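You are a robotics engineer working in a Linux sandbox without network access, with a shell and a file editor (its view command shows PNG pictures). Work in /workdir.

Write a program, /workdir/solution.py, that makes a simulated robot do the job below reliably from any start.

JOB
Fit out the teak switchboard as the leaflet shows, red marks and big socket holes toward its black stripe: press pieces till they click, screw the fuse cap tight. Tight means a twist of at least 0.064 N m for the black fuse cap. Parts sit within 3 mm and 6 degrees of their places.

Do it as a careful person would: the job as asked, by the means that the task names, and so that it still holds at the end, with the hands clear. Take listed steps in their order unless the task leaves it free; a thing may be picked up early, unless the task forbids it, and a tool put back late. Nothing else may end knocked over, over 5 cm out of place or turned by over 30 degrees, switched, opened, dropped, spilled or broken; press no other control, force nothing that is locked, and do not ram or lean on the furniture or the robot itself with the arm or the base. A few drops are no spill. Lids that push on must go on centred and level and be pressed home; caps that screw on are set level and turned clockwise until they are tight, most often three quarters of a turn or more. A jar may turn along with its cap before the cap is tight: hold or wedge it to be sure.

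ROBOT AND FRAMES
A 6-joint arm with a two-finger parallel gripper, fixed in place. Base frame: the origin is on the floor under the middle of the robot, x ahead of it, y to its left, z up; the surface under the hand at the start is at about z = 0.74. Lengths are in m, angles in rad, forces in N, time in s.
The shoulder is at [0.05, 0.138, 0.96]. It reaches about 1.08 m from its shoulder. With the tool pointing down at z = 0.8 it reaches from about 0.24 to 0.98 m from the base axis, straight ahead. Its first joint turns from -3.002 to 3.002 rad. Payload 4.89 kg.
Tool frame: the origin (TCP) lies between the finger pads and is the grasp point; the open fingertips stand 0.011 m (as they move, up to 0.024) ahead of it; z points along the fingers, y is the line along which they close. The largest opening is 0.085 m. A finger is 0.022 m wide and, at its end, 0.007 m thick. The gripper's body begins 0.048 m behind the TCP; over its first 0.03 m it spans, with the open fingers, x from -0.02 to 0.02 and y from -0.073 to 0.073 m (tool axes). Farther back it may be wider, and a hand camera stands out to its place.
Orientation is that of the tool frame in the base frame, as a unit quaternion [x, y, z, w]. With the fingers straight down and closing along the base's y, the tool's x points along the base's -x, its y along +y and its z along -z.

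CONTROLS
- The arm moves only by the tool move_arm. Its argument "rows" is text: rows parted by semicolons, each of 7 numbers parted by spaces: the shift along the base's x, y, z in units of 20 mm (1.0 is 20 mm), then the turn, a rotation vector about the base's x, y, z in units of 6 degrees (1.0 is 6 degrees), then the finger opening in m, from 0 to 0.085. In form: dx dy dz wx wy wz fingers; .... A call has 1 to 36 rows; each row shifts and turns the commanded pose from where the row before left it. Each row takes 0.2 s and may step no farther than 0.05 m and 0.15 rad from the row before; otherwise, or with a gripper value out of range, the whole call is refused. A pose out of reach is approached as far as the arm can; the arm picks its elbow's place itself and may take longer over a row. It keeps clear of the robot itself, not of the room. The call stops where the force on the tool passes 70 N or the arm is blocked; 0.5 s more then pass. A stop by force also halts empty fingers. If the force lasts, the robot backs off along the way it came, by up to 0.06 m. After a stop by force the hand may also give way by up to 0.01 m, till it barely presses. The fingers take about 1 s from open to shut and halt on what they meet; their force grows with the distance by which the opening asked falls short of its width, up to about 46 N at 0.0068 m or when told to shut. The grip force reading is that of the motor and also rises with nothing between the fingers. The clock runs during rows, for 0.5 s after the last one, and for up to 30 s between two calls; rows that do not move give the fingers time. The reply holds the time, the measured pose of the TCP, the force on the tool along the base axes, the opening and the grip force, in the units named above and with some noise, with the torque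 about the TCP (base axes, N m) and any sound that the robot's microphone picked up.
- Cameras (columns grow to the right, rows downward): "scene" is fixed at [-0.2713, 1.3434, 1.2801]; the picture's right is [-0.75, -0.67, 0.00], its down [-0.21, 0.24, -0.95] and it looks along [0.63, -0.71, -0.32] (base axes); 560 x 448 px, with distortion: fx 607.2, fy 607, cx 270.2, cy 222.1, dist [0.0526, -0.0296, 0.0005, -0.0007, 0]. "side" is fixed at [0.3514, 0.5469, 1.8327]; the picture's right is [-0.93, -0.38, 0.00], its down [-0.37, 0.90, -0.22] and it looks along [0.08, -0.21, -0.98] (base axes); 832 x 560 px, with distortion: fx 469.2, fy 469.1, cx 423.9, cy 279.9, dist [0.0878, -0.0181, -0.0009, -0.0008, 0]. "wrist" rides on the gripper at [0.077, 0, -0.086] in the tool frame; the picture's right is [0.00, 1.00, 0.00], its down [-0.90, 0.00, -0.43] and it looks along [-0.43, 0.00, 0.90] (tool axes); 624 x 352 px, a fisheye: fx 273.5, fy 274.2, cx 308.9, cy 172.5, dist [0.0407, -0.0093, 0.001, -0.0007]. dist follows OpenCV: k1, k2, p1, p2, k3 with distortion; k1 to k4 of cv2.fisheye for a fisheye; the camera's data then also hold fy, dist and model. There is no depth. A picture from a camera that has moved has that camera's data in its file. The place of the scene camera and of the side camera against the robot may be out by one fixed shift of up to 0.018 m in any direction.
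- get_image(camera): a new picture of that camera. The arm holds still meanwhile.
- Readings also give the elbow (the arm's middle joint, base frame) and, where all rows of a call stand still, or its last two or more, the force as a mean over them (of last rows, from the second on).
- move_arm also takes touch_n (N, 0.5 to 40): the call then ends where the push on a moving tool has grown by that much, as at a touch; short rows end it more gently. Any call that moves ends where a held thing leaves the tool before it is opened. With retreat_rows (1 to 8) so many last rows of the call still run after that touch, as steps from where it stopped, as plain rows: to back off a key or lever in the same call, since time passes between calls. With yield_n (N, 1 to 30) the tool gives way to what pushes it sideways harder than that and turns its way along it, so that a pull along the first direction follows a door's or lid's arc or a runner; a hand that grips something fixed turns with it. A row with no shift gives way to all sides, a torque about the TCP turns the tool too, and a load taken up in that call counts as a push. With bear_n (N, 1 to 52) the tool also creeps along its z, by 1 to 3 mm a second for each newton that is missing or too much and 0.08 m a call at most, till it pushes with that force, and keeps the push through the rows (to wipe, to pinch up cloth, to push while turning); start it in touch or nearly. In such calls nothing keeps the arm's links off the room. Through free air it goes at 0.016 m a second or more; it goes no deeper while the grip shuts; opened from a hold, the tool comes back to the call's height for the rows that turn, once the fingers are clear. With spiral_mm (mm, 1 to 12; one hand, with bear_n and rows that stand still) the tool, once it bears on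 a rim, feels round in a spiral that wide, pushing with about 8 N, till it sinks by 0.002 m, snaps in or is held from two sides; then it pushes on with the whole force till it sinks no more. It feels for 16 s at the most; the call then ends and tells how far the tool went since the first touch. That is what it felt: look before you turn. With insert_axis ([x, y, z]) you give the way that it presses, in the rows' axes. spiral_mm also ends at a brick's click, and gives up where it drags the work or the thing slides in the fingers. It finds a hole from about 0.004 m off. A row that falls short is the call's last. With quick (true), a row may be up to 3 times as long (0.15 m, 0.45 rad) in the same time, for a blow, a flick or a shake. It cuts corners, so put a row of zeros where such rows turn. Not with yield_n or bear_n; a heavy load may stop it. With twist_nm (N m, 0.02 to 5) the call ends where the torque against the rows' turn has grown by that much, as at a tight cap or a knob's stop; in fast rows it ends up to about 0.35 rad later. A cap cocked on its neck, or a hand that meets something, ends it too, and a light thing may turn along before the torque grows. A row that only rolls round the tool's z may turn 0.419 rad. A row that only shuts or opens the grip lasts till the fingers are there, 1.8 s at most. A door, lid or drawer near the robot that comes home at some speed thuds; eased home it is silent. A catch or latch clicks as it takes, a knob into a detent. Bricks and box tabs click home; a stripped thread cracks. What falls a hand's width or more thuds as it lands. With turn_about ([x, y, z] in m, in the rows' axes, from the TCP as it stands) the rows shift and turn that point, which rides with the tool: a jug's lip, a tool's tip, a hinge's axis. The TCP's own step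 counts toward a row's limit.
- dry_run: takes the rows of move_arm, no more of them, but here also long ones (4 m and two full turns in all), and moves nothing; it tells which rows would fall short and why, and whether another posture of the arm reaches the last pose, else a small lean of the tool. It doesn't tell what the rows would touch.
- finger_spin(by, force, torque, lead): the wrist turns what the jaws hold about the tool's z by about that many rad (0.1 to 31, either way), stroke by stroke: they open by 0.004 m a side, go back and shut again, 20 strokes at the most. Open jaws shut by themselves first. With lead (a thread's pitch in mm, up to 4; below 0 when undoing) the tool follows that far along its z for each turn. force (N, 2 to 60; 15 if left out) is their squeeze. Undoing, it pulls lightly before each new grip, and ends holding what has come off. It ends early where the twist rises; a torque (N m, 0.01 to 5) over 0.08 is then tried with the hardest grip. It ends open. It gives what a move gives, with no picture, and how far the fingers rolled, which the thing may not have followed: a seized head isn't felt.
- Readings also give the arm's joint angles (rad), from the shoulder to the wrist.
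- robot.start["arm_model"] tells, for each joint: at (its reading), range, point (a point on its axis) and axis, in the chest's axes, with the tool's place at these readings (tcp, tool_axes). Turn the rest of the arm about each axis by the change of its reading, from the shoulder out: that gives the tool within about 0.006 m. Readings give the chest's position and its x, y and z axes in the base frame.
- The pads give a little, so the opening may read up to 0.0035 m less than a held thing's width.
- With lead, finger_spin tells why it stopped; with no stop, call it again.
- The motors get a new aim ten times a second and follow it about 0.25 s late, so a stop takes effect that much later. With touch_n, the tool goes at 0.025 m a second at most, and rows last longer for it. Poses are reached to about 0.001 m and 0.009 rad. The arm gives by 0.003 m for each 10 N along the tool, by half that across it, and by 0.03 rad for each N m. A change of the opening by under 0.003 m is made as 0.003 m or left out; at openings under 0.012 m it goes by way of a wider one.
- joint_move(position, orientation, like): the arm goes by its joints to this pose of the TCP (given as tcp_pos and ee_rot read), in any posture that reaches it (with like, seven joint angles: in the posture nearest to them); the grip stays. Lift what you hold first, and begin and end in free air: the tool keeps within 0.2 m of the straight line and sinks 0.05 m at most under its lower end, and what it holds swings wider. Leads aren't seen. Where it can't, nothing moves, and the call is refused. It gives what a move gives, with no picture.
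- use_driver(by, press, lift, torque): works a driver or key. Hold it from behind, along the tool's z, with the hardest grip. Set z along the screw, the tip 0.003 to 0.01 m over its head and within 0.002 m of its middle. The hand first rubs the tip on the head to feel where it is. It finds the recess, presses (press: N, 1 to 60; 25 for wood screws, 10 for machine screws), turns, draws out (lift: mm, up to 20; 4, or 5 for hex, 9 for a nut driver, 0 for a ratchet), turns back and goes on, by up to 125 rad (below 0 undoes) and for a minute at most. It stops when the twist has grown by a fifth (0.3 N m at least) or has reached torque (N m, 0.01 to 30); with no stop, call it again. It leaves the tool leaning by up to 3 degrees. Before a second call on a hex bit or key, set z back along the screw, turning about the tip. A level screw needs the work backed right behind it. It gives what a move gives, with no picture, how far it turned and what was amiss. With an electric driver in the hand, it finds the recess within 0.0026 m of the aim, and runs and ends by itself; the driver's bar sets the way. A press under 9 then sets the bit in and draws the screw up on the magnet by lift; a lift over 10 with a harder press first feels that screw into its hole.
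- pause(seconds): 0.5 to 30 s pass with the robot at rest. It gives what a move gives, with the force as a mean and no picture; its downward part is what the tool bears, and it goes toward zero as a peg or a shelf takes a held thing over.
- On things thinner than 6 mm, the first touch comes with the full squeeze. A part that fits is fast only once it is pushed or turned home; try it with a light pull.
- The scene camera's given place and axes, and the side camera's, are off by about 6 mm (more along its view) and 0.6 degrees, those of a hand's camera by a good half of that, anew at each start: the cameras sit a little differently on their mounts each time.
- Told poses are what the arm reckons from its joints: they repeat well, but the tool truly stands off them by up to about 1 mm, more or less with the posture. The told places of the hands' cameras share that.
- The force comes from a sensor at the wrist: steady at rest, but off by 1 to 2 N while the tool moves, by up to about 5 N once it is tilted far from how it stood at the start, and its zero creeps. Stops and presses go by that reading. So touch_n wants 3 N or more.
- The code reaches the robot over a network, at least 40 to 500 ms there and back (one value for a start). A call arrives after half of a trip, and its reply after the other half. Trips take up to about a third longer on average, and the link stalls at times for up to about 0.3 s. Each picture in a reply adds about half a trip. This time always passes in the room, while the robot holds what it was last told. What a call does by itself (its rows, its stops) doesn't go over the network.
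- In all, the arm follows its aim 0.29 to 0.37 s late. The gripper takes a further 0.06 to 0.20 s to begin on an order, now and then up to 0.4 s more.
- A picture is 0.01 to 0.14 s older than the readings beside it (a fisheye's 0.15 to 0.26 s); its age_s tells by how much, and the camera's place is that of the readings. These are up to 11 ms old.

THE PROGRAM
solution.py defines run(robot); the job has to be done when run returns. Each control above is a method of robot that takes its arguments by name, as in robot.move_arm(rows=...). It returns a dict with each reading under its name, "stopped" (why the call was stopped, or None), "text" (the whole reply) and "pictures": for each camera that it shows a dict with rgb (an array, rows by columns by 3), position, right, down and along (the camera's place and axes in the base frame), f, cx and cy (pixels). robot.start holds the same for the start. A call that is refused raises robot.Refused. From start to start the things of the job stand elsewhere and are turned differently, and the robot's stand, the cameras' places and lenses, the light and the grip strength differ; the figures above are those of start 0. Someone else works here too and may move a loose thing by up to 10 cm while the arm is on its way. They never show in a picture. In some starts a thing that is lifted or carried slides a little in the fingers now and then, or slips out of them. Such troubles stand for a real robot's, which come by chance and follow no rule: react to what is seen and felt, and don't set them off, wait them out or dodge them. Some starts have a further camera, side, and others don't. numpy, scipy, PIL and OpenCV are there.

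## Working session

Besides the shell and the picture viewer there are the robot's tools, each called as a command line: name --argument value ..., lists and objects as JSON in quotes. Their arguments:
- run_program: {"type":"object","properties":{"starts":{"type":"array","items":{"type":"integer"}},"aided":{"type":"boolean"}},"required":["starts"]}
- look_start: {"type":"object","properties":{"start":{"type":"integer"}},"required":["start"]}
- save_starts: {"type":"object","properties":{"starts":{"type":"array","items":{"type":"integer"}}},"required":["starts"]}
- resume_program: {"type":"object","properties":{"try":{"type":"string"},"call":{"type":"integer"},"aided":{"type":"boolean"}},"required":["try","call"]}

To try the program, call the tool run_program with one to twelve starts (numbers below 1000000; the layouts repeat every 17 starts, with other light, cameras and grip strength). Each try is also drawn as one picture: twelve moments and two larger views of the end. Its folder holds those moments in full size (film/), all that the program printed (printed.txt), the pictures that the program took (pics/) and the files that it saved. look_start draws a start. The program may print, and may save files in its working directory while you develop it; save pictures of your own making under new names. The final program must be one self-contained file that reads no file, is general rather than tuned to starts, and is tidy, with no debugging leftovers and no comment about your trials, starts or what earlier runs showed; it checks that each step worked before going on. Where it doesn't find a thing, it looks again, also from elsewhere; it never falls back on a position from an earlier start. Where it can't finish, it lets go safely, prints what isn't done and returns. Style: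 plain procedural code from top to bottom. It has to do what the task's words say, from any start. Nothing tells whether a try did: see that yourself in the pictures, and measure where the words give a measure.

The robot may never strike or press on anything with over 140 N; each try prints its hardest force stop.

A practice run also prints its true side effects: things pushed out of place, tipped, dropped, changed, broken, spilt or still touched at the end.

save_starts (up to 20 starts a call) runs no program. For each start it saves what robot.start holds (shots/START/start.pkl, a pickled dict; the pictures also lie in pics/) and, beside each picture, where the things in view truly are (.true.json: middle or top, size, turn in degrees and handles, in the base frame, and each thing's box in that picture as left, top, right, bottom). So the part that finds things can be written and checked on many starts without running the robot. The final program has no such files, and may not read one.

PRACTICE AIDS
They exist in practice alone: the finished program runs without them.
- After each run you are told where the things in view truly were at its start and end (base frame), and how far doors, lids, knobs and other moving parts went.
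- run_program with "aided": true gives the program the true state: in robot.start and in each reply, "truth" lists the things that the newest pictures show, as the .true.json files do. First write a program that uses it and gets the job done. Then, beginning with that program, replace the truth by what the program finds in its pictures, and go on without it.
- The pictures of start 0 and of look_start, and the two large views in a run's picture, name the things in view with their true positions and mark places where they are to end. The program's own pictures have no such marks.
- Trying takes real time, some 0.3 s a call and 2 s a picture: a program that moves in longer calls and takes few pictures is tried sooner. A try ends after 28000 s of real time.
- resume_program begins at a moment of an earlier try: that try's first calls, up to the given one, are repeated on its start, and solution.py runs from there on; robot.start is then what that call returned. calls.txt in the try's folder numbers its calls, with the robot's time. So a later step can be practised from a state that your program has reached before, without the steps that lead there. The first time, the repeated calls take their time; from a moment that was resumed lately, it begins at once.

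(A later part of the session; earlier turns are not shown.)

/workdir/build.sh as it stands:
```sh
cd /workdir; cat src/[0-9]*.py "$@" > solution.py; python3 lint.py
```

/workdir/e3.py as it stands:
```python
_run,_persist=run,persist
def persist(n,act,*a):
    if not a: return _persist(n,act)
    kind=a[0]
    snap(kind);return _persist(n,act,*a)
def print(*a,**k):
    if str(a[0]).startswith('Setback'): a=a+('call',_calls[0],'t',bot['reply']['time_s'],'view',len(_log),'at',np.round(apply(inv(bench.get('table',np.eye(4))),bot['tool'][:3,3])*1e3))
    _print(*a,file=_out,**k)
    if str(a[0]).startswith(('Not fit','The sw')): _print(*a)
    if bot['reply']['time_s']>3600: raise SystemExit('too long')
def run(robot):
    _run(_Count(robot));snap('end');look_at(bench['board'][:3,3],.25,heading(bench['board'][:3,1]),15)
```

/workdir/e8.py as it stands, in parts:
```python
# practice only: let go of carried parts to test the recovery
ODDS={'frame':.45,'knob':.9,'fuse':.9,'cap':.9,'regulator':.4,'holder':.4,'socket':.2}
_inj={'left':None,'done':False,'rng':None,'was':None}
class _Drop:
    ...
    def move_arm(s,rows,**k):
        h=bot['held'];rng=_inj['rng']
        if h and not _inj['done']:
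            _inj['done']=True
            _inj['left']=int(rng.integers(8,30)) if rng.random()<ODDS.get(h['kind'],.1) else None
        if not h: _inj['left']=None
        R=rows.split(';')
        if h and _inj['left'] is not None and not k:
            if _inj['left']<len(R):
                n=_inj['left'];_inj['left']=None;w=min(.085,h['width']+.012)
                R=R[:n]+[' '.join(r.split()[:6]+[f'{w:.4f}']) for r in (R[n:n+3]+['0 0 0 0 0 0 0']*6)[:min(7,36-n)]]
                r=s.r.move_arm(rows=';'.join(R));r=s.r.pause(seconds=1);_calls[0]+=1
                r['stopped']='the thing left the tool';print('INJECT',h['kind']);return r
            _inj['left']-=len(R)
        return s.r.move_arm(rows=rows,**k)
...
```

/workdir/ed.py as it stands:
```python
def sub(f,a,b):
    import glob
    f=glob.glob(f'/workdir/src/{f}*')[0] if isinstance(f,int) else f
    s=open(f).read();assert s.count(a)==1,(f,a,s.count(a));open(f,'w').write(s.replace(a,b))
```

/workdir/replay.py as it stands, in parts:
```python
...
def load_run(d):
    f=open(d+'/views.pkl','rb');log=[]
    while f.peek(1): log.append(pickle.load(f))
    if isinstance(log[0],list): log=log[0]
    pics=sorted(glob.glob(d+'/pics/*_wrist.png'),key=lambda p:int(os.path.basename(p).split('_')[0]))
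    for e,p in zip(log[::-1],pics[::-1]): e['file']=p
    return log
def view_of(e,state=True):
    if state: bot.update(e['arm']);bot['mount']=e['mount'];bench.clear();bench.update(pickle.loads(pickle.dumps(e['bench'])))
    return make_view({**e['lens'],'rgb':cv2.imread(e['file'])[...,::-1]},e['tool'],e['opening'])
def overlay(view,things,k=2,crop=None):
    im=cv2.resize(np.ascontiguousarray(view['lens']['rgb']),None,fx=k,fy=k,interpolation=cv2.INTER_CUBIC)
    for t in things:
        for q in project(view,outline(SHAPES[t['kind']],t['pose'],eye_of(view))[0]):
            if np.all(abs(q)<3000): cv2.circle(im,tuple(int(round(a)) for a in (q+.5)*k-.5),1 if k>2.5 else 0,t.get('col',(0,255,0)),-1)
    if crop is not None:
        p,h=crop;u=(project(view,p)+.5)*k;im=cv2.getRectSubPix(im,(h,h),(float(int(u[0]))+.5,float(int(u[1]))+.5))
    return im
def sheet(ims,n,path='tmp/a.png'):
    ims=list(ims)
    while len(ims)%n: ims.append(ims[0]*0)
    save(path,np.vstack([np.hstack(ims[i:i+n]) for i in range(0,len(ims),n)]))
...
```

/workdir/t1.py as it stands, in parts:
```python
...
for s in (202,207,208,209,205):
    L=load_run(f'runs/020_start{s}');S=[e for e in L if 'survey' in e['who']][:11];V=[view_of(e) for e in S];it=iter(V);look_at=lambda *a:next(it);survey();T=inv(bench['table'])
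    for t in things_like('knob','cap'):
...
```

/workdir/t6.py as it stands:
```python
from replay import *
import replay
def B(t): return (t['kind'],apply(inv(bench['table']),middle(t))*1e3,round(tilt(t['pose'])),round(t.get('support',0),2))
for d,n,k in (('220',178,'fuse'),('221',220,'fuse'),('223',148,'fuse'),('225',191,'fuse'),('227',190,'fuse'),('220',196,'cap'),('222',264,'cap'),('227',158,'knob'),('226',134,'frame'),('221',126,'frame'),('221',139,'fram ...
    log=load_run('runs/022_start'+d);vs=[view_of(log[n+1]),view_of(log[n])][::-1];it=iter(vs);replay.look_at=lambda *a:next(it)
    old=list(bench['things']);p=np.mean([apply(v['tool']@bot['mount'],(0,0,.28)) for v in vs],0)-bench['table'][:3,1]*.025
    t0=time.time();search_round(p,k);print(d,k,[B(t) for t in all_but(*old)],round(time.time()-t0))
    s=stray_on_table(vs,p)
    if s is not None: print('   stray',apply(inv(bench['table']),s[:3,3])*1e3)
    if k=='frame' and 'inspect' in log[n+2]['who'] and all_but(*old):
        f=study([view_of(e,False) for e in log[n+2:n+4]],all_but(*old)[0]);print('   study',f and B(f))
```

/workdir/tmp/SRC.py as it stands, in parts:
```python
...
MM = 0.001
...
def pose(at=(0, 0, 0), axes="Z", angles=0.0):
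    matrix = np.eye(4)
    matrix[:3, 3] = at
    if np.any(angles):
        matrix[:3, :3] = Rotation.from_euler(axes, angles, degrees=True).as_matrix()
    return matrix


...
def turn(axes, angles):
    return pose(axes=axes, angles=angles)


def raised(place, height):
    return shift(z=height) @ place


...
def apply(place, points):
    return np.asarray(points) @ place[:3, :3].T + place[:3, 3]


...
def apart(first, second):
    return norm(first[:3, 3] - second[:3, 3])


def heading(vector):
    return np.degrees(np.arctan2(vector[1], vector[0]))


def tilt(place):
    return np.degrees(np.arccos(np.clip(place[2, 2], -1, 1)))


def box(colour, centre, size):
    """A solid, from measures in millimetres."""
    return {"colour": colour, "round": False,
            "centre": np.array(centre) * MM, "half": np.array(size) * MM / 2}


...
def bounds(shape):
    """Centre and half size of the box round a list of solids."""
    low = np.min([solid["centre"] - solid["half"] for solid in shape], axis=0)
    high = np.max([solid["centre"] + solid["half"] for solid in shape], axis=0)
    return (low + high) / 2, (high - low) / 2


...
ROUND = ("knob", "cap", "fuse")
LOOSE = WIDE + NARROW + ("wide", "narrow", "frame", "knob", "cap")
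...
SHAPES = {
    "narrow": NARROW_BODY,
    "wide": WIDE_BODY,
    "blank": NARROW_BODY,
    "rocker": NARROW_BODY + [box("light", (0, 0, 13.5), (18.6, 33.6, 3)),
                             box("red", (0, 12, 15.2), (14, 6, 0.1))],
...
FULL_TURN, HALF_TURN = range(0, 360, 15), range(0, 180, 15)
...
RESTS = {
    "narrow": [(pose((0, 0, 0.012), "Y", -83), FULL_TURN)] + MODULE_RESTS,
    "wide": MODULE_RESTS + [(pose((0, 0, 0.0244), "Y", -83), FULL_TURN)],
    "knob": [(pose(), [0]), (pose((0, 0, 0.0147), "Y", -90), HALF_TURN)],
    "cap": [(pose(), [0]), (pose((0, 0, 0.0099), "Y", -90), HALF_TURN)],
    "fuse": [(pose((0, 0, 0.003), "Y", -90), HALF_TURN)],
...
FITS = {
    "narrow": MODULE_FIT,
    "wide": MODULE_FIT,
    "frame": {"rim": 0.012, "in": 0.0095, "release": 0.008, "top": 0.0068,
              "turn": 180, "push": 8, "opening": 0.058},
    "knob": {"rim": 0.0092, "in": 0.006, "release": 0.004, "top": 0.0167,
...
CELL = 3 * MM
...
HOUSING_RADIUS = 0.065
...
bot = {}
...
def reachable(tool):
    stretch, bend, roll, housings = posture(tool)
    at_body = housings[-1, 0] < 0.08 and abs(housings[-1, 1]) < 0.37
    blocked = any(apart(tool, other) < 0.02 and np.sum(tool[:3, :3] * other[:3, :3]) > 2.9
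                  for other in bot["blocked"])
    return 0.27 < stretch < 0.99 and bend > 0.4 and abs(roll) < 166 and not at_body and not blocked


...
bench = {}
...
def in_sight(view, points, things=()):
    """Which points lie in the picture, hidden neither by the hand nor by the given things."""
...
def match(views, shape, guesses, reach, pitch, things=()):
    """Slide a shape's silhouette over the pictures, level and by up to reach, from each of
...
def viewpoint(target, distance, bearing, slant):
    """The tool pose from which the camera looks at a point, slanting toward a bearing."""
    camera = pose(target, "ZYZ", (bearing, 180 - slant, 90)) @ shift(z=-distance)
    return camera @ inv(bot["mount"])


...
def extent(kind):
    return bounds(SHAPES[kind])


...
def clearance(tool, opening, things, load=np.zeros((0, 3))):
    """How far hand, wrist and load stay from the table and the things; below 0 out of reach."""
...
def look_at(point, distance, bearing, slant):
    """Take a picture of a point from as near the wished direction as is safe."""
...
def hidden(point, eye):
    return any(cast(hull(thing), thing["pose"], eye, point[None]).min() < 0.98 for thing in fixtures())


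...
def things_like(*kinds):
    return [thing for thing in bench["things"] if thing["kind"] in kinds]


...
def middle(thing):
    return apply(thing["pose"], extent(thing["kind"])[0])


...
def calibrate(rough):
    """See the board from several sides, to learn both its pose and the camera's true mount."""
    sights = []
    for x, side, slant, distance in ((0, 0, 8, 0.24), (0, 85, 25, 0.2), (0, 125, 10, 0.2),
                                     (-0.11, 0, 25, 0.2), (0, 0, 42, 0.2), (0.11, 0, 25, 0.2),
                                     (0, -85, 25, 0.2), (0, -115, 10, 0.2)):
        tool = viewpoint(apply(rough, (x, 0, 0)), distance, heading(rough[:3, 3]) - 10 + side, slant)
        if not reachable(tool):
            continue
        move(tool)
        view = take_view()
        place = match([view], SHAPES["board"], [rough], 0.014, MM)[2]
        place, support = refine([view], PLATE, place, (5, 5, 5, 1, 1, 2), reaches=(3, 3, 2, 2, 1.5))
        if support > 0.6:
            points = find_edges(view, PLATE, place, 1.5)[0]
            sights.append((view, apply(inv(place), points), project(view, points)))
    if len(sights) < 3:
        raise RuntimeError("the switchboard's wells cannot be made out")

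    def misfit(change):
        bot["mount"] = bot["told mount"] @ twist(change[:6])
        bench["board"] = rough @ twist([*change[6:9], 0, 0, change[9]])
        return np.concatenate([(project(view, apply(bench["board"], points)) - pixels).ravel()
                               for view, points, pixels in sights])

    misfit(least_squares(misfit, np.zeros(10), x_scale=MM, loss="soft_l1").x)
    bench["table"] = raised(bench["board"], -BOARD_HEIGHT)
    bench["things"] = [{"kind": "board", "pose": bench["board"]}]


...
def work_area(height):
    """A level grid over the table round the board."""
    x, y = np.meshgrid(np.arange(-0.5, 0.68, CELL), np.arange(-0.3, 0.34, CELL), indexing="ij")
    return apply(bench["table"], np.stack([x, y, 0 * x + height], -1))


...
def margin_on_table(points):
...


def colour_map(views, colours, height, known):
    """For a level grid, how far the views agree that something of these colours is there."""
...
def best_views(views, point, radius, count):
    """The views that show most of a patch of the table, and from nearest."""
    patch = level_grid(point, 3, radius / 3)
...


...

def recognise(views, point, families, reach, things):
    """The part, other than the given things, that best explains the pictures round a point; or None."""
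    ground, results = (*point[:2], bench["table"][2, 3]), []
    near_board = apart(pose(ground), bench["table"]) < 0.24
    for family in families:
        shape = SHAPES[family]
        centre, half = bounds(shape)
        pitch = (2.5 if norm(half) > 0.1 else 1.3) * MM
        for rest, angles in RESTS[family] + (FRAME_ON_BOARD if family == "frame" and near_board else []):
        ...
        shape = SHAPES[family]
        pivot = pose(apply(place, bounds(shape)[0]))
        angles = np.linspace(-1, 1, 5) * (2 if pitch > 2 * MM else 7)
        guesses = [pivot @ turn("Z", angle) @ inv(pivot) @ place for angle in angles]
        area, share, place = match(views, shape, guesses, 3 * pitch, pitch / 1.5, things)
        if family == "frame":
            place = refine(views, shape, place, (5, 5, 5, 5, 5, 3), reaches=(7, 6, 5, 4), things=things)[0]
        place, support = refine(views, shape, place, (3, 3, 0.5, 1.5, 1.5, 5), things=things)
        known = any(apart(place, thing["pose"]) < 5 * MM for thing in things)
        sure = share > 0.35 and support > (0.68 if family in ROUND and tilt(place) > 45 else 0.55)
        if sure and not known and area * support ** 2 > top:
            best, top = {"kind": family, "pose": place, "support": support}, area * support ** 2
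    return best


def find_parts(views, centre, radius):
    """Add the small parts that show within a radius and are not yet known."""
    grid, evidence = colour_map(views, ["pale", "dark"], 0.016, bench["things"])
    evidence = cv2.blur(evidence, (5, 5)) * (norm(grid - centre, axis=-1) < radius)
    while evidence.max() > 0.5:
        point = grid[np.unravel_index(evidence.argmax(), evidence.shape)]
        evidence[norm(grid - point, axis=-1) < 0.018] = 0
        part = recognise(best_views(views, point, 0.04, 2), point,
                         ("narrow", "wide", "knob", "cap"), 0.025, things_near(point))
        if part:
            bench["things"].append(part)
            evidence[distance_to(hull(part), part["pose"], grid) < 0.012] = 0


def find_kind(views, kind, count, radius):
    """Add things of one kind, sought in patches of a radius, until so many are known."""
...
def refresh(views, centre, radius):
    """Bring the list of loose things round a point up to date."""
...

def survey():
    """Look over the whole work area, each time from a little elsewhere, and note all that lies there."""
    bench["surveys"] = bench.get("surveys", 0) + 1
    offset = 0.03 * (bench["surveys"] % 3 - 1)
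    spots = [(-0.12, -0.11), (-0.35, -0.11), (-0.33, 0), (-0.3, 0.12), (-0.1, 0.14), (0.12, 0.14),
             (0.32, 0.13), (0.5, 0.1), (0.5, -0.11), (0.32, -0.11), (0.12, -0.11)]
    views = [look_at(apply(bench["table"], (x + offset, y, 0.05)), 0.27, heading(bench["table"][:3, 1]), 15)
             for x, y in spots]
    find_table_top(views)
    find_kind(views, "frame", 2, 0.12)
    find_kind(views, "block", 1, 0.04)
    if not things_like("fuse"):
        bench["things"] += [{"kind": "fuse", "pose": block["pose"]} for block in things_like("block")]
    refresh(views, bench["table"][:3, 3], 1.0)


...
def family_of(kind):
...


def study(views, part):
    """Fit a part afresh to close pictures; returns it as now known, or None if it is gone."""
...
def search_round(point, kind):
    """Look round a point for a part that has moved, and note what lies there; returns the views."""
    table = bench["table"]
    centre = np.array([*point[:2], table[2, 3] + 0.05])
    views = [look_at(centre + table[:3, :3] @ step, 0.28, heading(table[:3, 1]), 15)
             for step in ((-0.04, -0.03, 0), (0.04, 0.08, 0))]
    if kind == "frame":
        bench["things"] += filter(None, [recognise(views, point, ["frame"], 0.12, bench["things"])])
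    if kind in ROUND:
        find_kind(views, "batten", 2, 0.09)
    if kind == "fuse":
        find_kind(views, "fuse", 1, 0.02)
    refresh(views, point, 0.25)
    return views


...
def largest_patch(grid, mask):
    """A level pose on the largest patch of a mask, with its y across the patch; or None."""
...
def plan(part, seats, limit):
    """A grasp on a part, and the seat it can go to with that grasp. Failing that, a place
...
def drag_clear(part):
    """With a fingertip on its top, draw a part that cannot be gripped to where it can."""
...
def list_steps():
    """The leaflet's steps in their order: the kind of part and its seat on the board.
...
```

```bash
cd /workdir && sed -i '1a import replay' t6.py && sed -i 's/;look_at=lambda/;replay.look_at=lambda/' t6.py && python3 t6.py
```

```text
220 fuse [('batten', array([-364.5,   44.7,    6.6]), 1, np.float64(0.94))] 4
   stray [-195.5  -46.5   16. ]
221 fuse [('batten', array([-365.2,   44.8,    6.9]), 1, np.float64(0.94))] 2
223 fuse [('batten', array([-364.3,   45.3,    6.3]), 1, np.float64(0.96)), ('batten', array([-224.4,   45.8,    6.7]), 1, np.float64(0.95))] 2
225 fuse [('batten', array([-365.3,   45. ,    6.8]), 1, np.float64(0.99)), ('batten', array([-225. ,   45.1,    6.8]), 1, np.float64(0.98)), ('fuse', array([-214. ,  -75.5,    2.9]), 90, np.float64(0.71))] 2
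227 fuse [('batten', array([-364.7,   44.8,    6.7]), 1, np.float64(0.99)), ('batten', array([-224.8,   45. ,    6.6]), 2, np.float64(1.0))] 2
220 cap [('batten', array([-364.2,   44.8,    6.9]), 1, np.float64(0.91)), ('cap', array([-161.6,  -82.7,    9.7]), 91, np.float64(0.84))] 3
   stray [-198.5  -45.    16. ]
222 cap [('batten', array([-364.3,   44.9,    6.9]), 1, np.float64(0.95)), ('cap', array([-289.6,  -66.2,    9.8]), 91, np.float64(0.94))] 2
227 knob [('batten', array([-365. ,   44.7,    6.9]), 1, np.float64(0.97)), ('knob', array([-228.1,  -86.8,    8.7]), 1, np.float64(0.92))] 3
226 frame [('frame', array([-48.5, -28.4,  59.3]), 11, np.float64(0.78))] 4
   study ('frame', array([-48.6, -28.3,  58.6]), 11, np.float64(0.78))
221 frame [('frame', array([-155.8,   37.8,   46.8]), 12, np.float64(0.79))] 5
   stray [-191.   18.   16.]
   study ('frame', array([-155.8,   38. ,   47.1]), 12, np.float64(0.82))
221 frame [] 4
224 frame [] 4
222 lamp [] 2
```

```bash
cd /workdir && cat > t7.py <<'E'
import replay,sys
s=replay.src;i=s.index('def recognise');j=s.index('def find_parts')
exec(s[i:j].replace("        known = any","        print('     ',family,apply(inv(bench['table']),point)*1e3,apply(inv(bench['table']),apply(place,bounds(shape)[0]))*1e3,round(share,2),round(support,2))\n        known = any").replace("            continue","            print('      low',family,apply(inv(bench['table']),point)*1e3,round(share,2));continue"),replay.__dict__)
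from replay import *
replay.refresh=lambda *a:0
for d,n,k in (('220',178,'fuse'),('221',220,'fuse'),('224',137,'frame')):
    log=load_run('runs/022_start'+d);vs=[view_of(log[n+1]),view_of(log[n])][::-1];it=iter(vs);replay.look_at=lambda *a:next(it)
    p=np.mean([apply(v['tool']@bot['mount'],(0,0,.28)) for v in vs],0)-bench['table'][:3,1]*.025
    print(d);search_round(p,k)
sheet([overlay(v,[],k=1) for v in vs],2)
E
python3 t7.py
```

```text
220
      batten [-395.  105.    9.] [-364.5   44.7    6.6] 0.48 0.94
      low batten [-329.  105.    9.] 0.09
      low batten [-329.   51.    9.] 0.09
      low batten [-401.  108.    9.] 0.08
      low batten [-329.   -3.    9.] 0.09
      low batten [-401.   54.    9.] 0.08
      fuse [-479.   57.    5.] [-484.5   53.2    2.8] 0.93 0.48
      fuse [-491.   60.    5.] [-484.    52.     2.8] 0.93 0.56
      fuse [-500.   69.    5.] [-484.3   55.7    2.8] 0.94 0.49
      fuse [-500.   51.    5.] [-483.9   52.2    2.8] 0.93 0.56
      fuse [-197.  -42.    5.] [-196.1  -43.7    2.9] 0.97 0.64
      fuse [-467.   57.    5.] [-484.    52.1    2.8] 0.93 0.54
221
      batten [-395.  105.    9.] [-365.2   44.8    6.9] 0.54 0.94
      low batten [-329.  105.    9.] 0.12
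      low batten [-329.   48.    9.] 0.12
      low batten [-401.  111.    9.] 0.15
      low batten [-329.   -6.    9.] 0.12
      low batten [-401.   54.    9.] 0.16
      fuse [-482.   57.    5.] [-486.8   57.3    2.8] 0.89 0.41
      fuse [-494.   60.    5.] [-487.7   54.8    2.9] 0.89 0.4
      fuse [-470.   54.    5.] [-487.2   55.1    2.9] 0.89 0.38
      fuse [-170.  -45.    5.] [-170.2  -46.8    3. ] 0.92 0.66
      fuse [-491.   48.    5.] [-488.4   53.9    3. ] 0.89 0.52
      fuse [-485.   69.    5.] [-486.8   57.3    2.8] 0.89 0.41
224
      frame [ 0.1 43.  50. ] [ 0.3 43.  49.6] 0.67 0.62
      frame [ 0.1 43.  50. ] [ 0.3 43.  49.6] 0.57 0.62
      frame [ 0.1 43.  50. ] [ 0.3 43.  49.6] 0.41 0.61
      low frame [ 0.1 43.  50. ] 0.0
```

View /workdir/tmp/a.png

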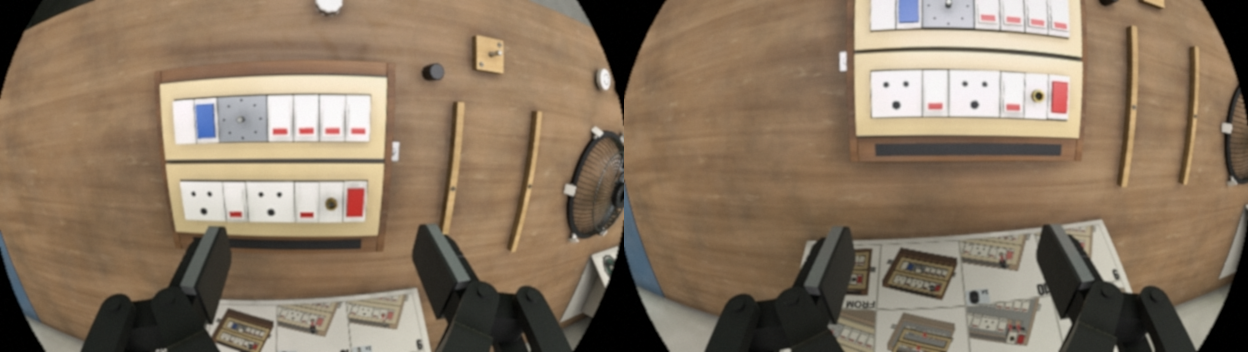

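```bash
cd /workdir && python3 - <<'E'
from ed import sub
sub(6,'''def colour_map(views, colours, height, known):
    """For a level grid, how far the views agree that something of these colours is there."""
    grid, layers = work_area(height), []
''','''def colour_map(views, colours, height, centre, radius):
    """For a level grid, how far the views agree that something unknown of these colours is
    there, within a radius of a centre."""
    grid, layers = work_area(height), []
    near = norm((grid - centre)[..., :2], axis=-1) < radius
''')
sub(6,'''        seen = in_sight(view, ground, known) & (margin_on_table(ground) > 0) & (norm(rays, axis=-1) < 0.55)
''','''        seen = near & in_sight(view, ground, bench["things"])
        seen &= (margin_on_table(ground) > 0) & (norm(rays, axis=-1) < 0.55)
''')
sub(6,'''        known = any(apart(place, thing["pose"]) < 5 * MM for thing in things)
        sure = share > 0.35 and support > (0.68 if family in ROUND and tilt(place) > 45 else 0.55)''','''        known = any(family_of(thing["kind"]) == family and apart(place, thing["pose"]) < 5 * MM
                    for thing in things)
        on_its_side = family in ("knob", "cap") and tilt(place) > 45
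        sure = share > 0.35 and support > (0.68 if on_its_side else 0.55)''')
sub(6,'''    grid, evidence = colour_map(views, ["pale", "dark"], 0.016, bench["things"])
    evidence = cv2.blur(evidence, (5, 5)) * (norm(grid - centre, axis=-1) < radius)''','''    grid, evidence = colour_map(views, ["pale", "dark"], 0.016, centre, radius)
    evidence = cv2.blur(evidence, (5, 5))''')
sub(6,'''def find_kind(views, kind, count, radius):
    """Add things of one kind, sought in patches of a radius, until so many are known."""
    height = apply(RESTS[kind][0][0], extent(kind)[0])[2] + 2 * MM
    grid, evidence = colour_map(views, [SHAPES[kind][0]["colour"]], height, bench["things"])
    evidence = cv2.blur(np.maximum(evidence, 0), (int(radius / CELL),) * 2)''','''def find_kind(views, kind, count, centre, radius):
    """Add things of one kind that show within a radius, until so many are known."""
    height = apply(RESTS[kind][0][0], extent(kind)[0])[2]
    size = norm(extent(kind)[1]) + 5 * MM
    grid, evidence = colour_map(views, [SHAPES[kind][0]["colour"]], height, centre, radius)
    evidence = cv2.blur(np.maximum(evidence, 0), (int(size / CELL),) * 2)''')
sub(6,'''recognise(best_views(views, point, radius, 2), point, [kind], radius, bench["things"])''','''recognise(best_views(views, point, size, 2), point, [kind], size, bench["things"])''')
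sub(6,'< 0.6 * radius] = 0','< 0.6 * size] = 0')
sub(6,'''    find_kind(views, "frame", 2, 0.12)
    find_kind(views, "block", 1, 0.04)''','''    everywhere = bench["table"][:3, 3], 1.0
    find_kind(views, "frame", 2, *everywhere)
    find_kind(views, "block", 1, *everywhere)''')
sub(6,'''refresh(views, bench["table"][:3, 3], 1.0)''','''refresh(views, *everywhere)''')
sub(6,'"batten", 2, 0.09)','"batten", 2, point, 0.17)')
sub(6,'"fuse", 1, 0.02)','"fuse", 1, point, 0.17)')
sub(6,'''    grid, evidence = colour_map(views, ["pale", "dark"], 0.016, bench["things"])
    near = (norm(grid[..., :2] - point[:2], axis=-1) < 0.15) & (apply(inv(bench["table"]), grid)[..., 0] > -0.43)
    return largest_patch(grid, near & (evidence > 0.4))''','''    grid, evidence = colour_map(views, ["pale", "dark"], 0.016, point, 0.13)
    return largest_patch(grid, evidence > 0.4)''')
E
python3 t6.py; cat reg.py
```

```text
220 fuse [('batten', array([-364.5,   44.6,    6.6]), 2, np.float64(0.94)), ('batten', array([-224.8,   44.6,    6.5]), 2, np.float64(0.85)), ('fuse', array([-196.1,  -43.7,    3. ]), 90, np.float64(0.66))] 2
   stray [-140.  -15.   16.]
221 fuse [('batten', array([-225.3,   44.7,    6.7]), 2, np.float64(0.9)), ('batten', array([-365.2,   44.8,    6.9]), 1, np.float64(0.94)), ('fuse', array([-170.2,  -46.8,    3. ]), 90, np.float64(0.66))] 1
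223 fuse [('batten', array([-364.3,   45.3,    6.3]), 1, np.float64(0.96)), ('batten', array([-224.4,   45.8,    6.7]), 1, np.float64(0.96))] 2
225 fuse [('batten', array([-365.3,   45. ,    6.8]), 1, np.float64(0.99)), ('batten', array([-225. ,   45.1,    6.8]), 1, np.float64(0.98)), ('fuse', array([-214. ,  -75.6,    2.9]), 90, np.float64(0.69))] 1
227 fuse [('batten', array([-364.7,   44.8,    6.7]), 1, np.float64(0.99)), ('batten', array([-224.8,   45. ,    6.6]), 2, np.float64(1.0)), ('fuse', array([-145.4,    3.7,    2.9]), 90, np.float64(0.56))] 1
220 cap [('batten', array([-364.1,   44.8,    6.9]), 1, np.float64(0.91)), ('batten', array([-224.7,   44.5,    6.8]), 2, np.float64(0.83)), ('cap', array([-161.6,  -82.7,    9.7]), 91, np.float64(0.84))] 2
   stray [-198.5  -45.    16. ]
222 cap [('batten', array([-364.3,   44.9,    6.9]), 1, np.float64(0.96)), ('batten', array([-224.4,   44.8,    7. ]), 1, np.float64(0.8)), ('cap', array([-289.6,  -66.2,    9.8]), 91, np.float64(0.94))] 2
227 knob [('batten', array([-225. ,   45.4,    7.1]), 1, np.float64(0.81)), ('batten', array([-365. ,   44.7,    6.8]), 1, np.float64(0.97)), ('knob', array([-228.1,  -86.8,    8.7]), 1, np.float64(0.92))] 3
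226 frame [('frame', array([-48.5, -28.4,  59.3]), 11, np.float64(0.78))] 4
   study ('frame', array([-48.6, -28.3,  58.6]), 11, np.float64(0.78))
221 frame [('frame', array([-155.8,   37.8,   46.8]), 12, np.float64(0.79))] 5
   stray [-191.   18.   16.]
   study ('frame', array([-155.8,   38. ,   47.1]), 12, np.float64(0.82))
221 frame [] 3
224 frame [('frame', array([ 0.3, 43. , 49.6]), 0, np.float64(0.62))] 4
222 lamp [] 2
import os;os.environ['OMP_NUM_THREADS']=os.environ['OPENBLAS_NUM_THREADS']='1'
exec(open('replay.py').read());cv2.setNumThreads(1)
from multiprocessing import Pool
NAMES.update({'regulator knob':'knob','black fuse cap':'cap','fuse cap':'cap'})
def truths(es): return list({tuple(e['centre']):e for l in es for e in l['truth'] or [] if e['name'] in NAMES and 'centre' in e}.values())
def one(d):
    L=load_run(d);out=[];n=0;sh=[]
    S=[e for e in L if 'survey' in e['who']][:11]
    if 's' in sys.argv[1]:
        V=[view_of(e) for e in S];it=iter(V);globals()['look_at']=lambda *a:next(it);survey();T=truths(L[:30]);Ti=inv(bench['table'])
        for t in things_like(*LOOSE):
            e=min(T,key=lambda e:norm(e['centre']-middle(t)))
            if (norm(e['centre']-middle(t))>.009 or family_of(NAMES[e['name']])!=t['kind']) and t['kind'] not in('knob','cap'): out.append(('FP',t['kind'],apply(Ti,middle(t))*1e3))
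        c=[len(things_like(k)) for k in ('narrow','wide','frame','knob','cap','block')]
        if c!=[10,3,2,1,1,1]: out.append(('count',c))
    if 'i' in sys.argv[1]:
      for i in range(1,min(len(L)-1,130)):
        if 'inspect' in L[i]['who'] and 'inspect' in L[i+1]['who']:
            bot['mount']=L[i]['mount'];C=[L[j]['tool']@bot['mount'] for j in (i,i+1)];P=[t for t in L[i]['bench']['things'] if t['kind'] in LOOSE and all(norm(apply(inv(c),middle(t))[:2])<.006 for c in C)]
            if not P or (n>8 and '206' in d and '020' in d): continue
            V=[view_of(L[j]) for j in (i,i+1)];p=min(things_like(*LOOSE),key=lambda t:apart(t['pose'],P[0]['pose']));T=truths(L[i+1:i+2])
            e=min(T,key=lambda e:norm(e['centre']-middle(p)));there=norm(e['centre']-middle(p))<.02;f=study(V,p);n+=1
            if p['kind'] in('knob','cap') and not there:
                if not f or f['kind']!=p['kind'] or tilt(f['pose'])>5: out.append((i,p['kind'],f and f['kind']))
            elif bool(f)!=there or (f and (f['kind']!=NAMES[e['name']] or norm(e['centre']-middle(f))>.003)): out.append((i,e['name'],there,f and f['kind']))
            if f: sh.append((match(V,SHAPES[family_of(f['kind'])],[f['pose']],.001,.001)[1],f['support']))
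    return d[-3:],n,np.min(sh,axis=0)*100 if sh else '',out
with Pool(2) as p:
    for r in p.imap(one,[d for a in sys.argv[2:] for d in sorted(glob.glob(f'runs/{a}*'))]): print(*r)
```

```bash
cd /workdir && python3 - <<'E'
from ed import sub
sub(1,'box("plate", (0, 0, -43), (300, 22, 4))','box("plate", (0, 0, -42), (306, 28, 6))')
E
python3 t6.py | sed 's/(.batten[^)]*)[^)]*))/b/g' | cut -c1-150; python3 reg.py si 020 021 > tmp/reg.txt; grep -v ^bore tmp/reg.txt | cut -c1-250; grep ^bore tmp/reg.txt | awk '{printf "%.2f ", $2}'
```

```text
220 fuse [b, b, ('fuse', array([-196.1,  -43.7,    3. ]), 90, np.float64(0.66))] 1
221 fuse [b, b, ('fuse', array([-170.2,  -46.8,    3. ]), 90, np.float64(0.66))] 1
223 fuse [b, b] 1
225 fuse [b, b, ('fuse', array([-214. ,  -75.6,    2.9]), 90, np.float64(0.69))] 1
227 fuse [b, b] 1
220 cap [b, b, ('cap', array([-161.6,  -82.7,    9.7]), 91, np.float64(0.84))] 2
   stray [-198.5  -45.    16. ]
222 cap [b, b, ('cap', array([-289.6,  -66.2,    9.8]), 91, np.float64(0.94))] 2
227 knob [b, b, ('knob', array([-228.1,  -86.8,    8.7]), 1, np.float64(0.92))] 3
226 frame [('frame', array([-48.5, -28.4,  59.3]), 11, np.float64(0.78))] 4
   study ('frame', array([-48.6, -28.3,  58.6]), 11, np.float64(0.78))
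221 frame [('frame', array([-155.8,   37.8,   46.8]), 12, np.float64(0.79))] 5
   stray [-191.   18.   16.]
   study ('frame', array([-155.8,   38. ,   47.1]), 12, np.float64(0.82))
221 frame [] 4
224 frame [('frame', array([ 0.3, 43. , 49.6]), 0, np.float64(0.62))] 5
222 lamp [] 2
200 15 [46.2 69.5] [(36, 'blank module', np.True_, 'narrow'), (63, 'blank module', np.True_, 'narrow'), (64, 'blank module', np.True_, 'narrow'), (65, 'blank module', np.True_, 'narrow')]
201 24 [48.6 70.2] []
202 30 [42.8 72.6] [(118, 'knob', None)]
203 29 [44.9 64.7] []
204 22 [47.9 73.9] []
205 30 [45.3 68.2] []
206 9 [52.3 70.3] []
207 25 [48.  74.9] []
208 10 [52.4 72.4] [(36, 'rocker switch module', np.True_, 'narrow')]
209 33 [46.1 76.4] []
200 31 [37.2 74.5] [(35, 'blank module', np.True_, 'narrow'), (46, 'blank module', np.True_, 'narrow'), (59, 'blank module', np.True_, 'narrow'), (72, 'blank module', np.True_, 'narrow'), (79, 'blank module', np.True_, 'narrow'), (88, 'blank module',
205 29 [46.5 70.6] []
208 32 [47.3 74.6] [(35, 'rocker switch module', np.True_, 'narrow'), (45, 'rocker switch module', np.True_, 'narrow'), (57, 'rocker switch module', np.True_, 'narrow'), (69, 'rocker switch module', np.True_, 'narrow'), (81, 'rocker switch module', n
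210 30 [48.1 68.9] [(46, 'rocker switch module', np.True_, 'narrow'), (56, 'rocker switch module', np.True_, 'narrow'), (63, 'rocker switch module', np.True_, 'narrow'), (76, 'rocker switch module', np.True_, 'narrow'), (83, 'rocker switch module', n
211 26 [44.7 72.7] []
212 26 [46.9 77.3] []
213 31 [46.5 68.7] [(50, 'rocker switch module', np.True_, 'narrow'), (57, 'rocker switch module', np.True_, 'narrow'), (76, 'rocker switch module', np.True_, 'narrow'), (83, 'rocker switch module', np.True_, 'narrow'), (84, 'rocker switch module', n
214 30 [45.1 71.6] [(45, 'red pilot lamp', np.True_, 'narrow'), (52, 'red pilot lamp', np.True_, 'narrow'), (63, 'red pilot lamp', np.True_, 'narrow'), (81, 'red pilot lamp', np.True_, 'narrow'), (116, 'red pilot lamp', np.True_, 'narrow'), (117, 're
215 28 [44.6 70.2] []
216 30 [43.4 67.6] [(46, 'rocker switch module', np.True_, 'narrow'), (70, 'rocker switch module', np.True_, 'narrow'), (72, 'blue bell push', np.True_, None), (81, 'rocker switch module', np.True_, 'narrow'), (90, 'rocker switch module', np.True_, '
0.01 0.05 0.02 0.06 -0.02 -0.00 -0.01 -0.04 -0.03 -0.02 0.01 -0.00 -0.01 -0.01 -0.00 
```

```bash
cd /workdir && cat > t8.py <<'E'
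from replay import *
import replay
def B(t): return (t['kind'],apply(inv(bench['table']),middle(t))*1e3,round(tilt(t['pose'])))
for d,n,k in (('220',178,'fuse'),('221',220,'fuse'),('225',191,'fuse'),('220',196,'cap'),('222',264,'cap'),('223',229,'cap'),('227',158,'knob')):
    log=load_run('runs/022_start'+d);vs=[view_of(log[n+1]),view_of(log[n])][::-1];it=iter(vs);replay.look_at=lambda *a:next(it)
    p=np.mean([apply(v['tool']@bot['mount'],(0,0,.28)) for v in vs],0)-bench['table'][:3,1]*.025
    search_round(p,k);part=things_like(k)[-1]
    if k!='fuse': part=study([view_of(e,False) for e in log[n:] if 'inspect' in e['who']][:2],part)
    seat=bench['board']@dict(list_steps())[k];seats=[seat@turn('Z',a) for a in range(0,360,45)];print(d,B(part))
    for _ in range(4):
        t0=time.time();s=plan(part,seats,FITS[k]['release'])
        if not s: print('   none');break
        print('   lean',round(180-tilt(s[0][0])),'tool tilts',round(180-tilt(part['pose']@s[0][0])),round(180-tilt(s[1]@s[0][0])),B({'kind':k,'pose':s[1]}),s[2],round(time.time()-t0))
        if s[2]: break
        part['pose']=s[1]
E
python3 t8.py
```

```text
220 ('fuse', array([-196.1,  -43.7,    3. ]), 90)
   lean 90 tool tilts 0 0 ('fuse', array([-125., -181.,    3.]), 90) None 2
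   lean 90 tool tilts 0 0 ('fuse', array([-125., -181.,    3.]), 90) None 2
   lean 90 tool tilts 0 0 ('fuse', array([-125., -181.,    3.]), 90) None 2
   lean 90 tool tilts 0 0 ('fuse', array([-125., -181.,    3.]), 90) None 2
221 ('fuse', array([-170.2,  -46.8,    3. ]), 90)
   none
225 ('fuse', array([-214. ,  -75.6,    2.9]), 90)
   none
bore 1.267818 0
220 ('cap', array([-161.9,  -82.3,    9.3]), 91)
   none
bore 1.4354693 0
222 ('cap', array([-290.2,  -66.3,    9.4]), 91)
   lean 90 tool tilts 1 0 ('cap', array([-150. , -170.8,    9.9]), 90) None 1
   lean 40 tool tilts 50 40 ('cap', array([-62.5,  43. ,  69.5]), 0) 0.002 0
bore 2.0776033 0
223 ('cap', array([-185.7,  -53.5,   12.6]), 179)
   none
bore 1.5661017 0
227 ('knob', array([-228.2,  -86.2,    9.4]), 178)
   none
```

```bash
cd /workdir && python3 - <<'E'
from ed import sub
sub(1,'''    "knob": [(pose(), [0]), (pose((0, 0, 0.0147), "Y", -90), HALF_TURN)],
    "cap": [(pose(), [0]), (pose((0, 0, 0.0099), "Y", -90), HALF_TURN)],''','''    "knob": [(pose(), [0]), (pose((0, 0, 0.0147), "Y", -90), HALF_TURN),
             (pose((0, 0, 0.0167), "Y", 180), [])],
    "cap": [(pose(), [0]), (pose((0, 0, 0.0099), "Y", -90), HALF_TURN),
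            (pose((0, 0, 0.023), "Y", 180), [])],''')
sub(1,'''with the turns about the upright to try.''','''with the turns about the upright
# to look for; there are none where a rest has the same outline as another.''')
sub(6,'''            results.append((*match(views''','''            if guesses:
                results.append((*match(views''')
sub(4,'''    height = min(points[:, 2].min(), housings[:, 2].min() - HOUSING_RADIUS) - bench["table"][2, 3]
''','''    # The table is better known than the things on it, so the hand may come a little nearer to it.
    floor = bench["table"][2, 3] - 0.8 * MM
    height = min(points[:, 2].min(), housings[:, 2].min() - HOUSING_RADIUS) - floor
''')
E
python3 - <<'E'
s=open('/workdir/t8.py').read()
s=s.replace("if not s: print('   none');break","if not s:\n            replay.travel=replay.slide=replay.back_off=lambda *a,**k:0;bot['aim']=np.eye(4);drag_clear(part);print('   none ->',B(part));continue").replace('range(4)','range(5)')
open('/workdir/t8.py','w').write(s)
E
python3 t8.py
```

```text
220 ('fuse', array([-196.1,  -43.7,    3. ]), 90)
   lean 90 tool tilts 0 0 ('fuse', array([-125., -181.,    3.]), 90) None 2
   lean 90 tool tilts 0 0 ('fuse', array([-125., -181.,    3.]), 90) None 2
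   lean 90 tool tilts 0 0 ('fuse', array([-125., -181.,    3.]), 90) None 2
   lean 90 tool tilts 0 0 ('fuse', array([-125., -181.,    3.]), 90) None 2
   lean 90 tool tilts 0 0 ('fuse', array([-125., -181.,    3.]), 90) None 2
221 ('fuse', array([-170.2,  -46.8,    3. ]), 90)
drag [17.3 10.   0. ] 0
   none -> ('fuse', array([-180.2,  -29.5,    3. ]), 90)
   lean 90 tool tilts 0 0 ('fuse', array([-126.1, -157. ,    3. ]), 90) None 2
   lean 90 tool tilts 0 0 ('fuse', array([-126.1, -157. ,    3. ]), 90) None 2
   lean 90 tool tilts 0 0 ('fuse', array([-126.1, -157. ,    3. ]), 90) None 2
   lean 90 tool tilts 0 0 ('fuse', array([-126.1, -157. ,    3. ]), 90) None 2
225 ('fuse', array([-214. ,  -75.6,    2.9]), 90)
drag [-17.3  10.    0. ] 20
   none -> ('fuse', array([-208.8,  -94.9,    2.9]), 90)
   lean 90 tool tilts 0 0 ('fuse', array([-144.1, -149.5,    3. ]), 90) None 2
   lean 90 tool tilts 0 0 ('fuse', array([-144.1, -149.5,    3. ]), 90) None 3
   lean 90 tool tilts 0 0 ('fuse', array([-144.1, -149.5,    3. ]), 90) None 3
   lean 90 tool tilts 0 0 ('fuse', array([-144.1, -149.5,    3. ]), 90) None 3
bore 1.267818 0
220 ('cap', array([-161.9,  -82.3,    9.3]), 91)
drag [10.  17.3  0. ] 0
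   none -> ('cap', array([-179.2,  -72.3,    9.3]), 91)
   lean 90 tool tilts 1 0 ('cap', array([-151.5, -165. ,    9.9]), 90) None 1
   lean 40 tool tilts 50 40 ('cap', array([-62.5,  43. ,  69.5]), 0) 0.002 0
bore 1.4354693 0
222 ('cap', array([-290.2,  -66.3,    9.4]), 91)
   lean 90 tool tilts 1 0 ('cap', array([-150. , -170.8,    9.9]), 90) None 1
   lean 40 tool tilts 50 40 ('cap', array([-62.5,  43. ,  69.5]), 0) 0.002 0
bore 2.0776033 0
223 ('cap', array([-185.7,  -53.5,   12.6]), 179)
   lean 135 tool tilts 45 45 ('cap', array([ 190. , -150. ,   11.5]), 180) None 29
   lean 135 tool tilts 45 45 ('cap', array([235. , -90. ,  11.5]), 180) None 30
   lean 135 tool tilts 45 45 ('cap', array([235. , -90. ,  11.5]), 180) None 30
   lean 135 tool tilts 45 45 ('cap', array([235. , -90. ,  11.5]), 180) None 30
   lean 135 tool tilts 45 45 ('cap', array([235. , -90. ,  11.5]), 180) None 30
bore 1.5661017 0
227 ('knob', array([-228.2,  -86.2,    9.4]), 178)
   lean 135 tool tilts 46 45 ('knob', array([235. ,   0. ,   8.4]), 180) None 30
   lean 135 tool tilts 45 45 ('knob', array([235. ,   0. ,   8.4]), 180) None 31
   lean 135 tool tilts 45 45 ('knob', array([235. ,   0. ,   8.4]), 180) None 30
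   lean 135 tool tilts 45 45 ('knob', array([235. ,   0. ,   8.4]), 180) None 33
   lean 135 tool tilts 45 45 ('knob', array([235. ,   0. ,   8.4]), 180) None 35
```

```bash
cd /workdir && python3 - <<'E'
from ed import sub
sub(7,'(44, 1.2, -9.5)','(44, 1.4, 9.5)')
sub(7,'(135, 4, 7), (135, 4, -7), (180, 4, 0)','(135, -1.5, 0), (180, 4, 0)')
sub(1,'"in": 0.012, "release": 0.009,','"in": 0.012, "release": 0.01,')
E
python3 t8.py | grep -v bore
```

```text
220 ('fuse', array([-196.1,  -43.7,    3. ]), 90)
   lean 44 tool tilts 46 44 ('fuse', array([-62.5,  43. ,  61. ]), 0) 0.002 0
221 ('fuse', array([-170.2,  -46.8,    3. ]), 90)
drag [17.3 10.   0. ] 0
   none -> ('fuse', array([-180.2,  -29.5,    3. ]), 90)
   lean 90 tool tilts 0 0 ('fuse', array([-124., -165.,    3.]), 90) None 1
   lean 44 tool tilts 46 44 ('fuse', array([-62.5,  43. ,  61. ]), 0) 0.005 0
225 ('fuse', array([-214. ,  -75.6,    2.9]), 90)
drag [-17.3  10.    0. ] 20
   none -> ('fuse', array([-208.8,  -94.9,    2.9]), 90)
   lean 44 tool tilts 46 44 ('fuse', array([-62.5,  43. ,  61. ]), 0) 0.005 0
220 ('cap', array([-161.9,  -82.3,    9.3]), 91)
   lean 135 tool tilts 44 45 ('cap', array([-151.5, -165. ,    9.9]), 90) None 1
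   lean 40 tool tilts 50 40 ('cap', array([-62.5,  43. ,  69.5]), 0) 0.002 0
222 ('cap', array([-290.2,  -66.3,    9.4]), 91)
   lean 90 tool tilts 1 0 ('cap', array([-150. , -170.8,    9.9]), 90) None 1
   lean 40 tool tilts 50 40 ('cap', array([-62.5,  43. ,  69.5]), 0) 0.002 0
223 ('cap', array([-185.7,  -53.5,   12.6]), 179)
   lean 135 tool tilts 46 45 ('cap', array([  85. , -165. ,   11.5]), 180) None 31
   lean 135 tool tilts 45 45 ('cap', array([ 265. , -150. ,   11.5]), 180) None 31
   lean 135 tool tilts 45 45 ('cap', array([385. , -75. ,  11.5]), 180) None 32
   lean 135 tool tilts 45 45 ('cap', array([385. , -75. ,  11.5]), 180) None 32
   lean 135 tool tilts 45 45 ('cap', array([385. , -75. ,  11.5]), 180) None 31
227 ('knob', array([-228.2,  -86.2,    9.4]), 178)
   lean 135 tool tilts 46 45 ('knob', array([235. ,   0. ,   8.4]), 180) None 32
   lean 135 tool tilts 45 45 ('knob', array([280. , -60. ,   8.4]), 180) None 33
   lean 135 tool tilts 45 45 ('knob', array([280. , -60. ,   8.4]), 180) None 31
   lean 135 tool tilts 45 45 ('knob', array([280. , -60. ,   8.4]), 180) None 31
   lean 135 tool tilts 45 45 ('knob', array([280. , -60. ,   8.4]), 180) None 32
```

```bash
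cd /workdir && python3 - <<'E'
from ed import sub
sub(7,'(135, -1.5, 0)','(143, -1, 0)')
E
python3 t8.py | grep -v bore | tail -n +8
```

```text
225 ('fuse', array([-214. ,  -75.6,    2.9]), 90)
drag [-17.3  10.    0. ] 20
   none -> ('fuse', array([-208.8,  -94.9,    2.9]), 90)
   lean 44 tool tilts 46 44 ('fuse', array([-62.5,  43. ,  61. ]), 0) 0.005 0
220 ('cap', array([-161.9,  -82.3,    9.3]), 91)
   lean 143 tool tilts 52 53 ('cap', array([ 195.7, -140. ,    9.9]), 90) None 16
   lean 40 tool tilts 50 40 ('cap', array([-62.5,  43. ,  69.5]), 0) 0.002 0
222 ('cap', array([-290.2,  -66.3,    9.4]), 91)
   lean 90 tool tilts 1 0 ('cap', array([-150. , -170.8,    9.9]), 90) None 1
   lean 40 tool tilts 50 40 ('cap', array([-62.5,  43. ,  69.5]), 0) 0.002 0
223 ('cap', array([-185.7,  -53.5,   12.6]), 179)
   lean 143 tool tilts 38 53 ('cap', array([ 184.3, -160. ,    9.9]), 90) None 31
   lean 40 tool tilts 50 40 ('cap', array([-62.5,  43. ,  69.5]), 0) 0.002 0
227 ('knob', array([-228.2,  -86.2,    9.4]), 178)
   lean 143 tool tilts 39 37 ('knob', array([ 190. , -150. ,    8.4]), 180) None 44
   lean 143 tool tilts 37 37 ('knob', array([310. , -60. ,   8.4]), 180) None 45
   lean 143 tool tilts 37 37 ('knob', array([310. , -60. ,   8.4]), 180) None 46
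   lean 143 tool tilts 37 37 ('knob', array([310. , -60. ,   8.4]), 180) None 45
   lean 143 tool tilts 37 37 ('knob', array([310. , -60. ,   8.4]), 180) None 44
```

```bash
cd /workdir && python3 - <<'E'
from ed import sub
sub(7,'(40, 4, -7), (44','(40, 4, -7), (40, 2, 0), (44')
E
sed -i "s/^for d,n,k in (.*/for d,n,k in (('227',158,'knob'),):/" t8.py; python3 t8.py; cat > t9.py <<'E'
from replay import *
for d,n in (('021_start205',91),('022_start222',104)):
    L=load_run('runs/'+d);e=L[n];view_of(e);print(d,L[n-1]['who'],e['who'])
    for t in things_like(*LOOSE):
        if t.get('seated'): continue
        point=middle(t);ok=[]
        for b,s,f in itertools.product(range(0,360,10),range(0,71,10),(1,1.25,1.5,2)):
            tool=viewpoint(point,.18*f,b,s)
            if tool[2, 3] > bench["table"][2, 3] + 0.075 and reachable(raised(tool, 0.05)) and clearance(tool, 0.085, bench["things"]) > 0.018 and not hidden(point, (tool @ bot["mount"])[:3, 3]): ok.append((b,s,f))
            if len(ok)>40: break
        if len(ok)<=40: print(t['kind'],apply(inv(bench['table']),point)*1e3,ok)
E
python3 t9.py
```

```text
bore 1.5661017 0
227 ('knob', array([-228.2,  -86.2,    9.4]), 178)
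   lean 143 tool tilts 39 53 ('knob', array([ 185.8, -157.2,   14.7]), 90) None 29
   lean 40 tool tilts 50 40 ('knob', array([ 25. , -43. ,  66.5]), 0) 0.002 0
021_start205 ['fetch', 'inspect', 'look_round', 'look_at'] ['fit_part', 'fetch', 'survey', 'look_at']
022_start222 ['fetch', 'inspect', 'look_round', 'look_at'] ['fit_part', 'fetch', 'survey', 'look_at']
```

```bash
cd /workdir && python3 - <<'E'
from ed import sub
sub(6,'''    table = bench["table"]
    centre = np.array([*point[:2], table[2, 3] + 0.05])
    views = [look_at(centre + table[:3, :3] @ step, 0.28, heading(table[:3, 1]), 15)
             for step in ((-0.04, -0.03, 0), (0.04, 0.08, 0))]
''','''    x, y, _ = apply(inv(bench["table"]), point)
    views = [look_over(x - 0.04, y - 0.03), look_over(x + 0.04, y + 0.08)]
''')
sub(6,'''    views = [look_at(apply(bench["table"], (x + offset, y, 0.05)), 0.27, heading(bench["table"][:3, 1]), 15)
             for x, y in spots]
''','''    views = [look_over(x + offset, y) for x, y in spots]
''')
sub(6,'''def survey():''','''def look_over(x, y):
    """A wide view of a spot of the table, kept in front of the leaflet."""
    table = bench["table"]
    return look_at(apply(table, (x, min(y, 0.18), 0.05)), 0.27, heading(table[:3, 1]), 15)


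def survey():''')
s=open('e8.py').read()
s=s.replace("'frame':.45","'frame':.4").replace("'regulator':.4,'holder':.4,'socket':.2","'regulator':.2,'holder':.2").replace("h['kind'],.1)","h['kind'],.04)")
open('e8.py','w').write(s)
E
sh build.sh dbg.py e3.py e8.py
```

```text
unused: [] 1682 lines
```

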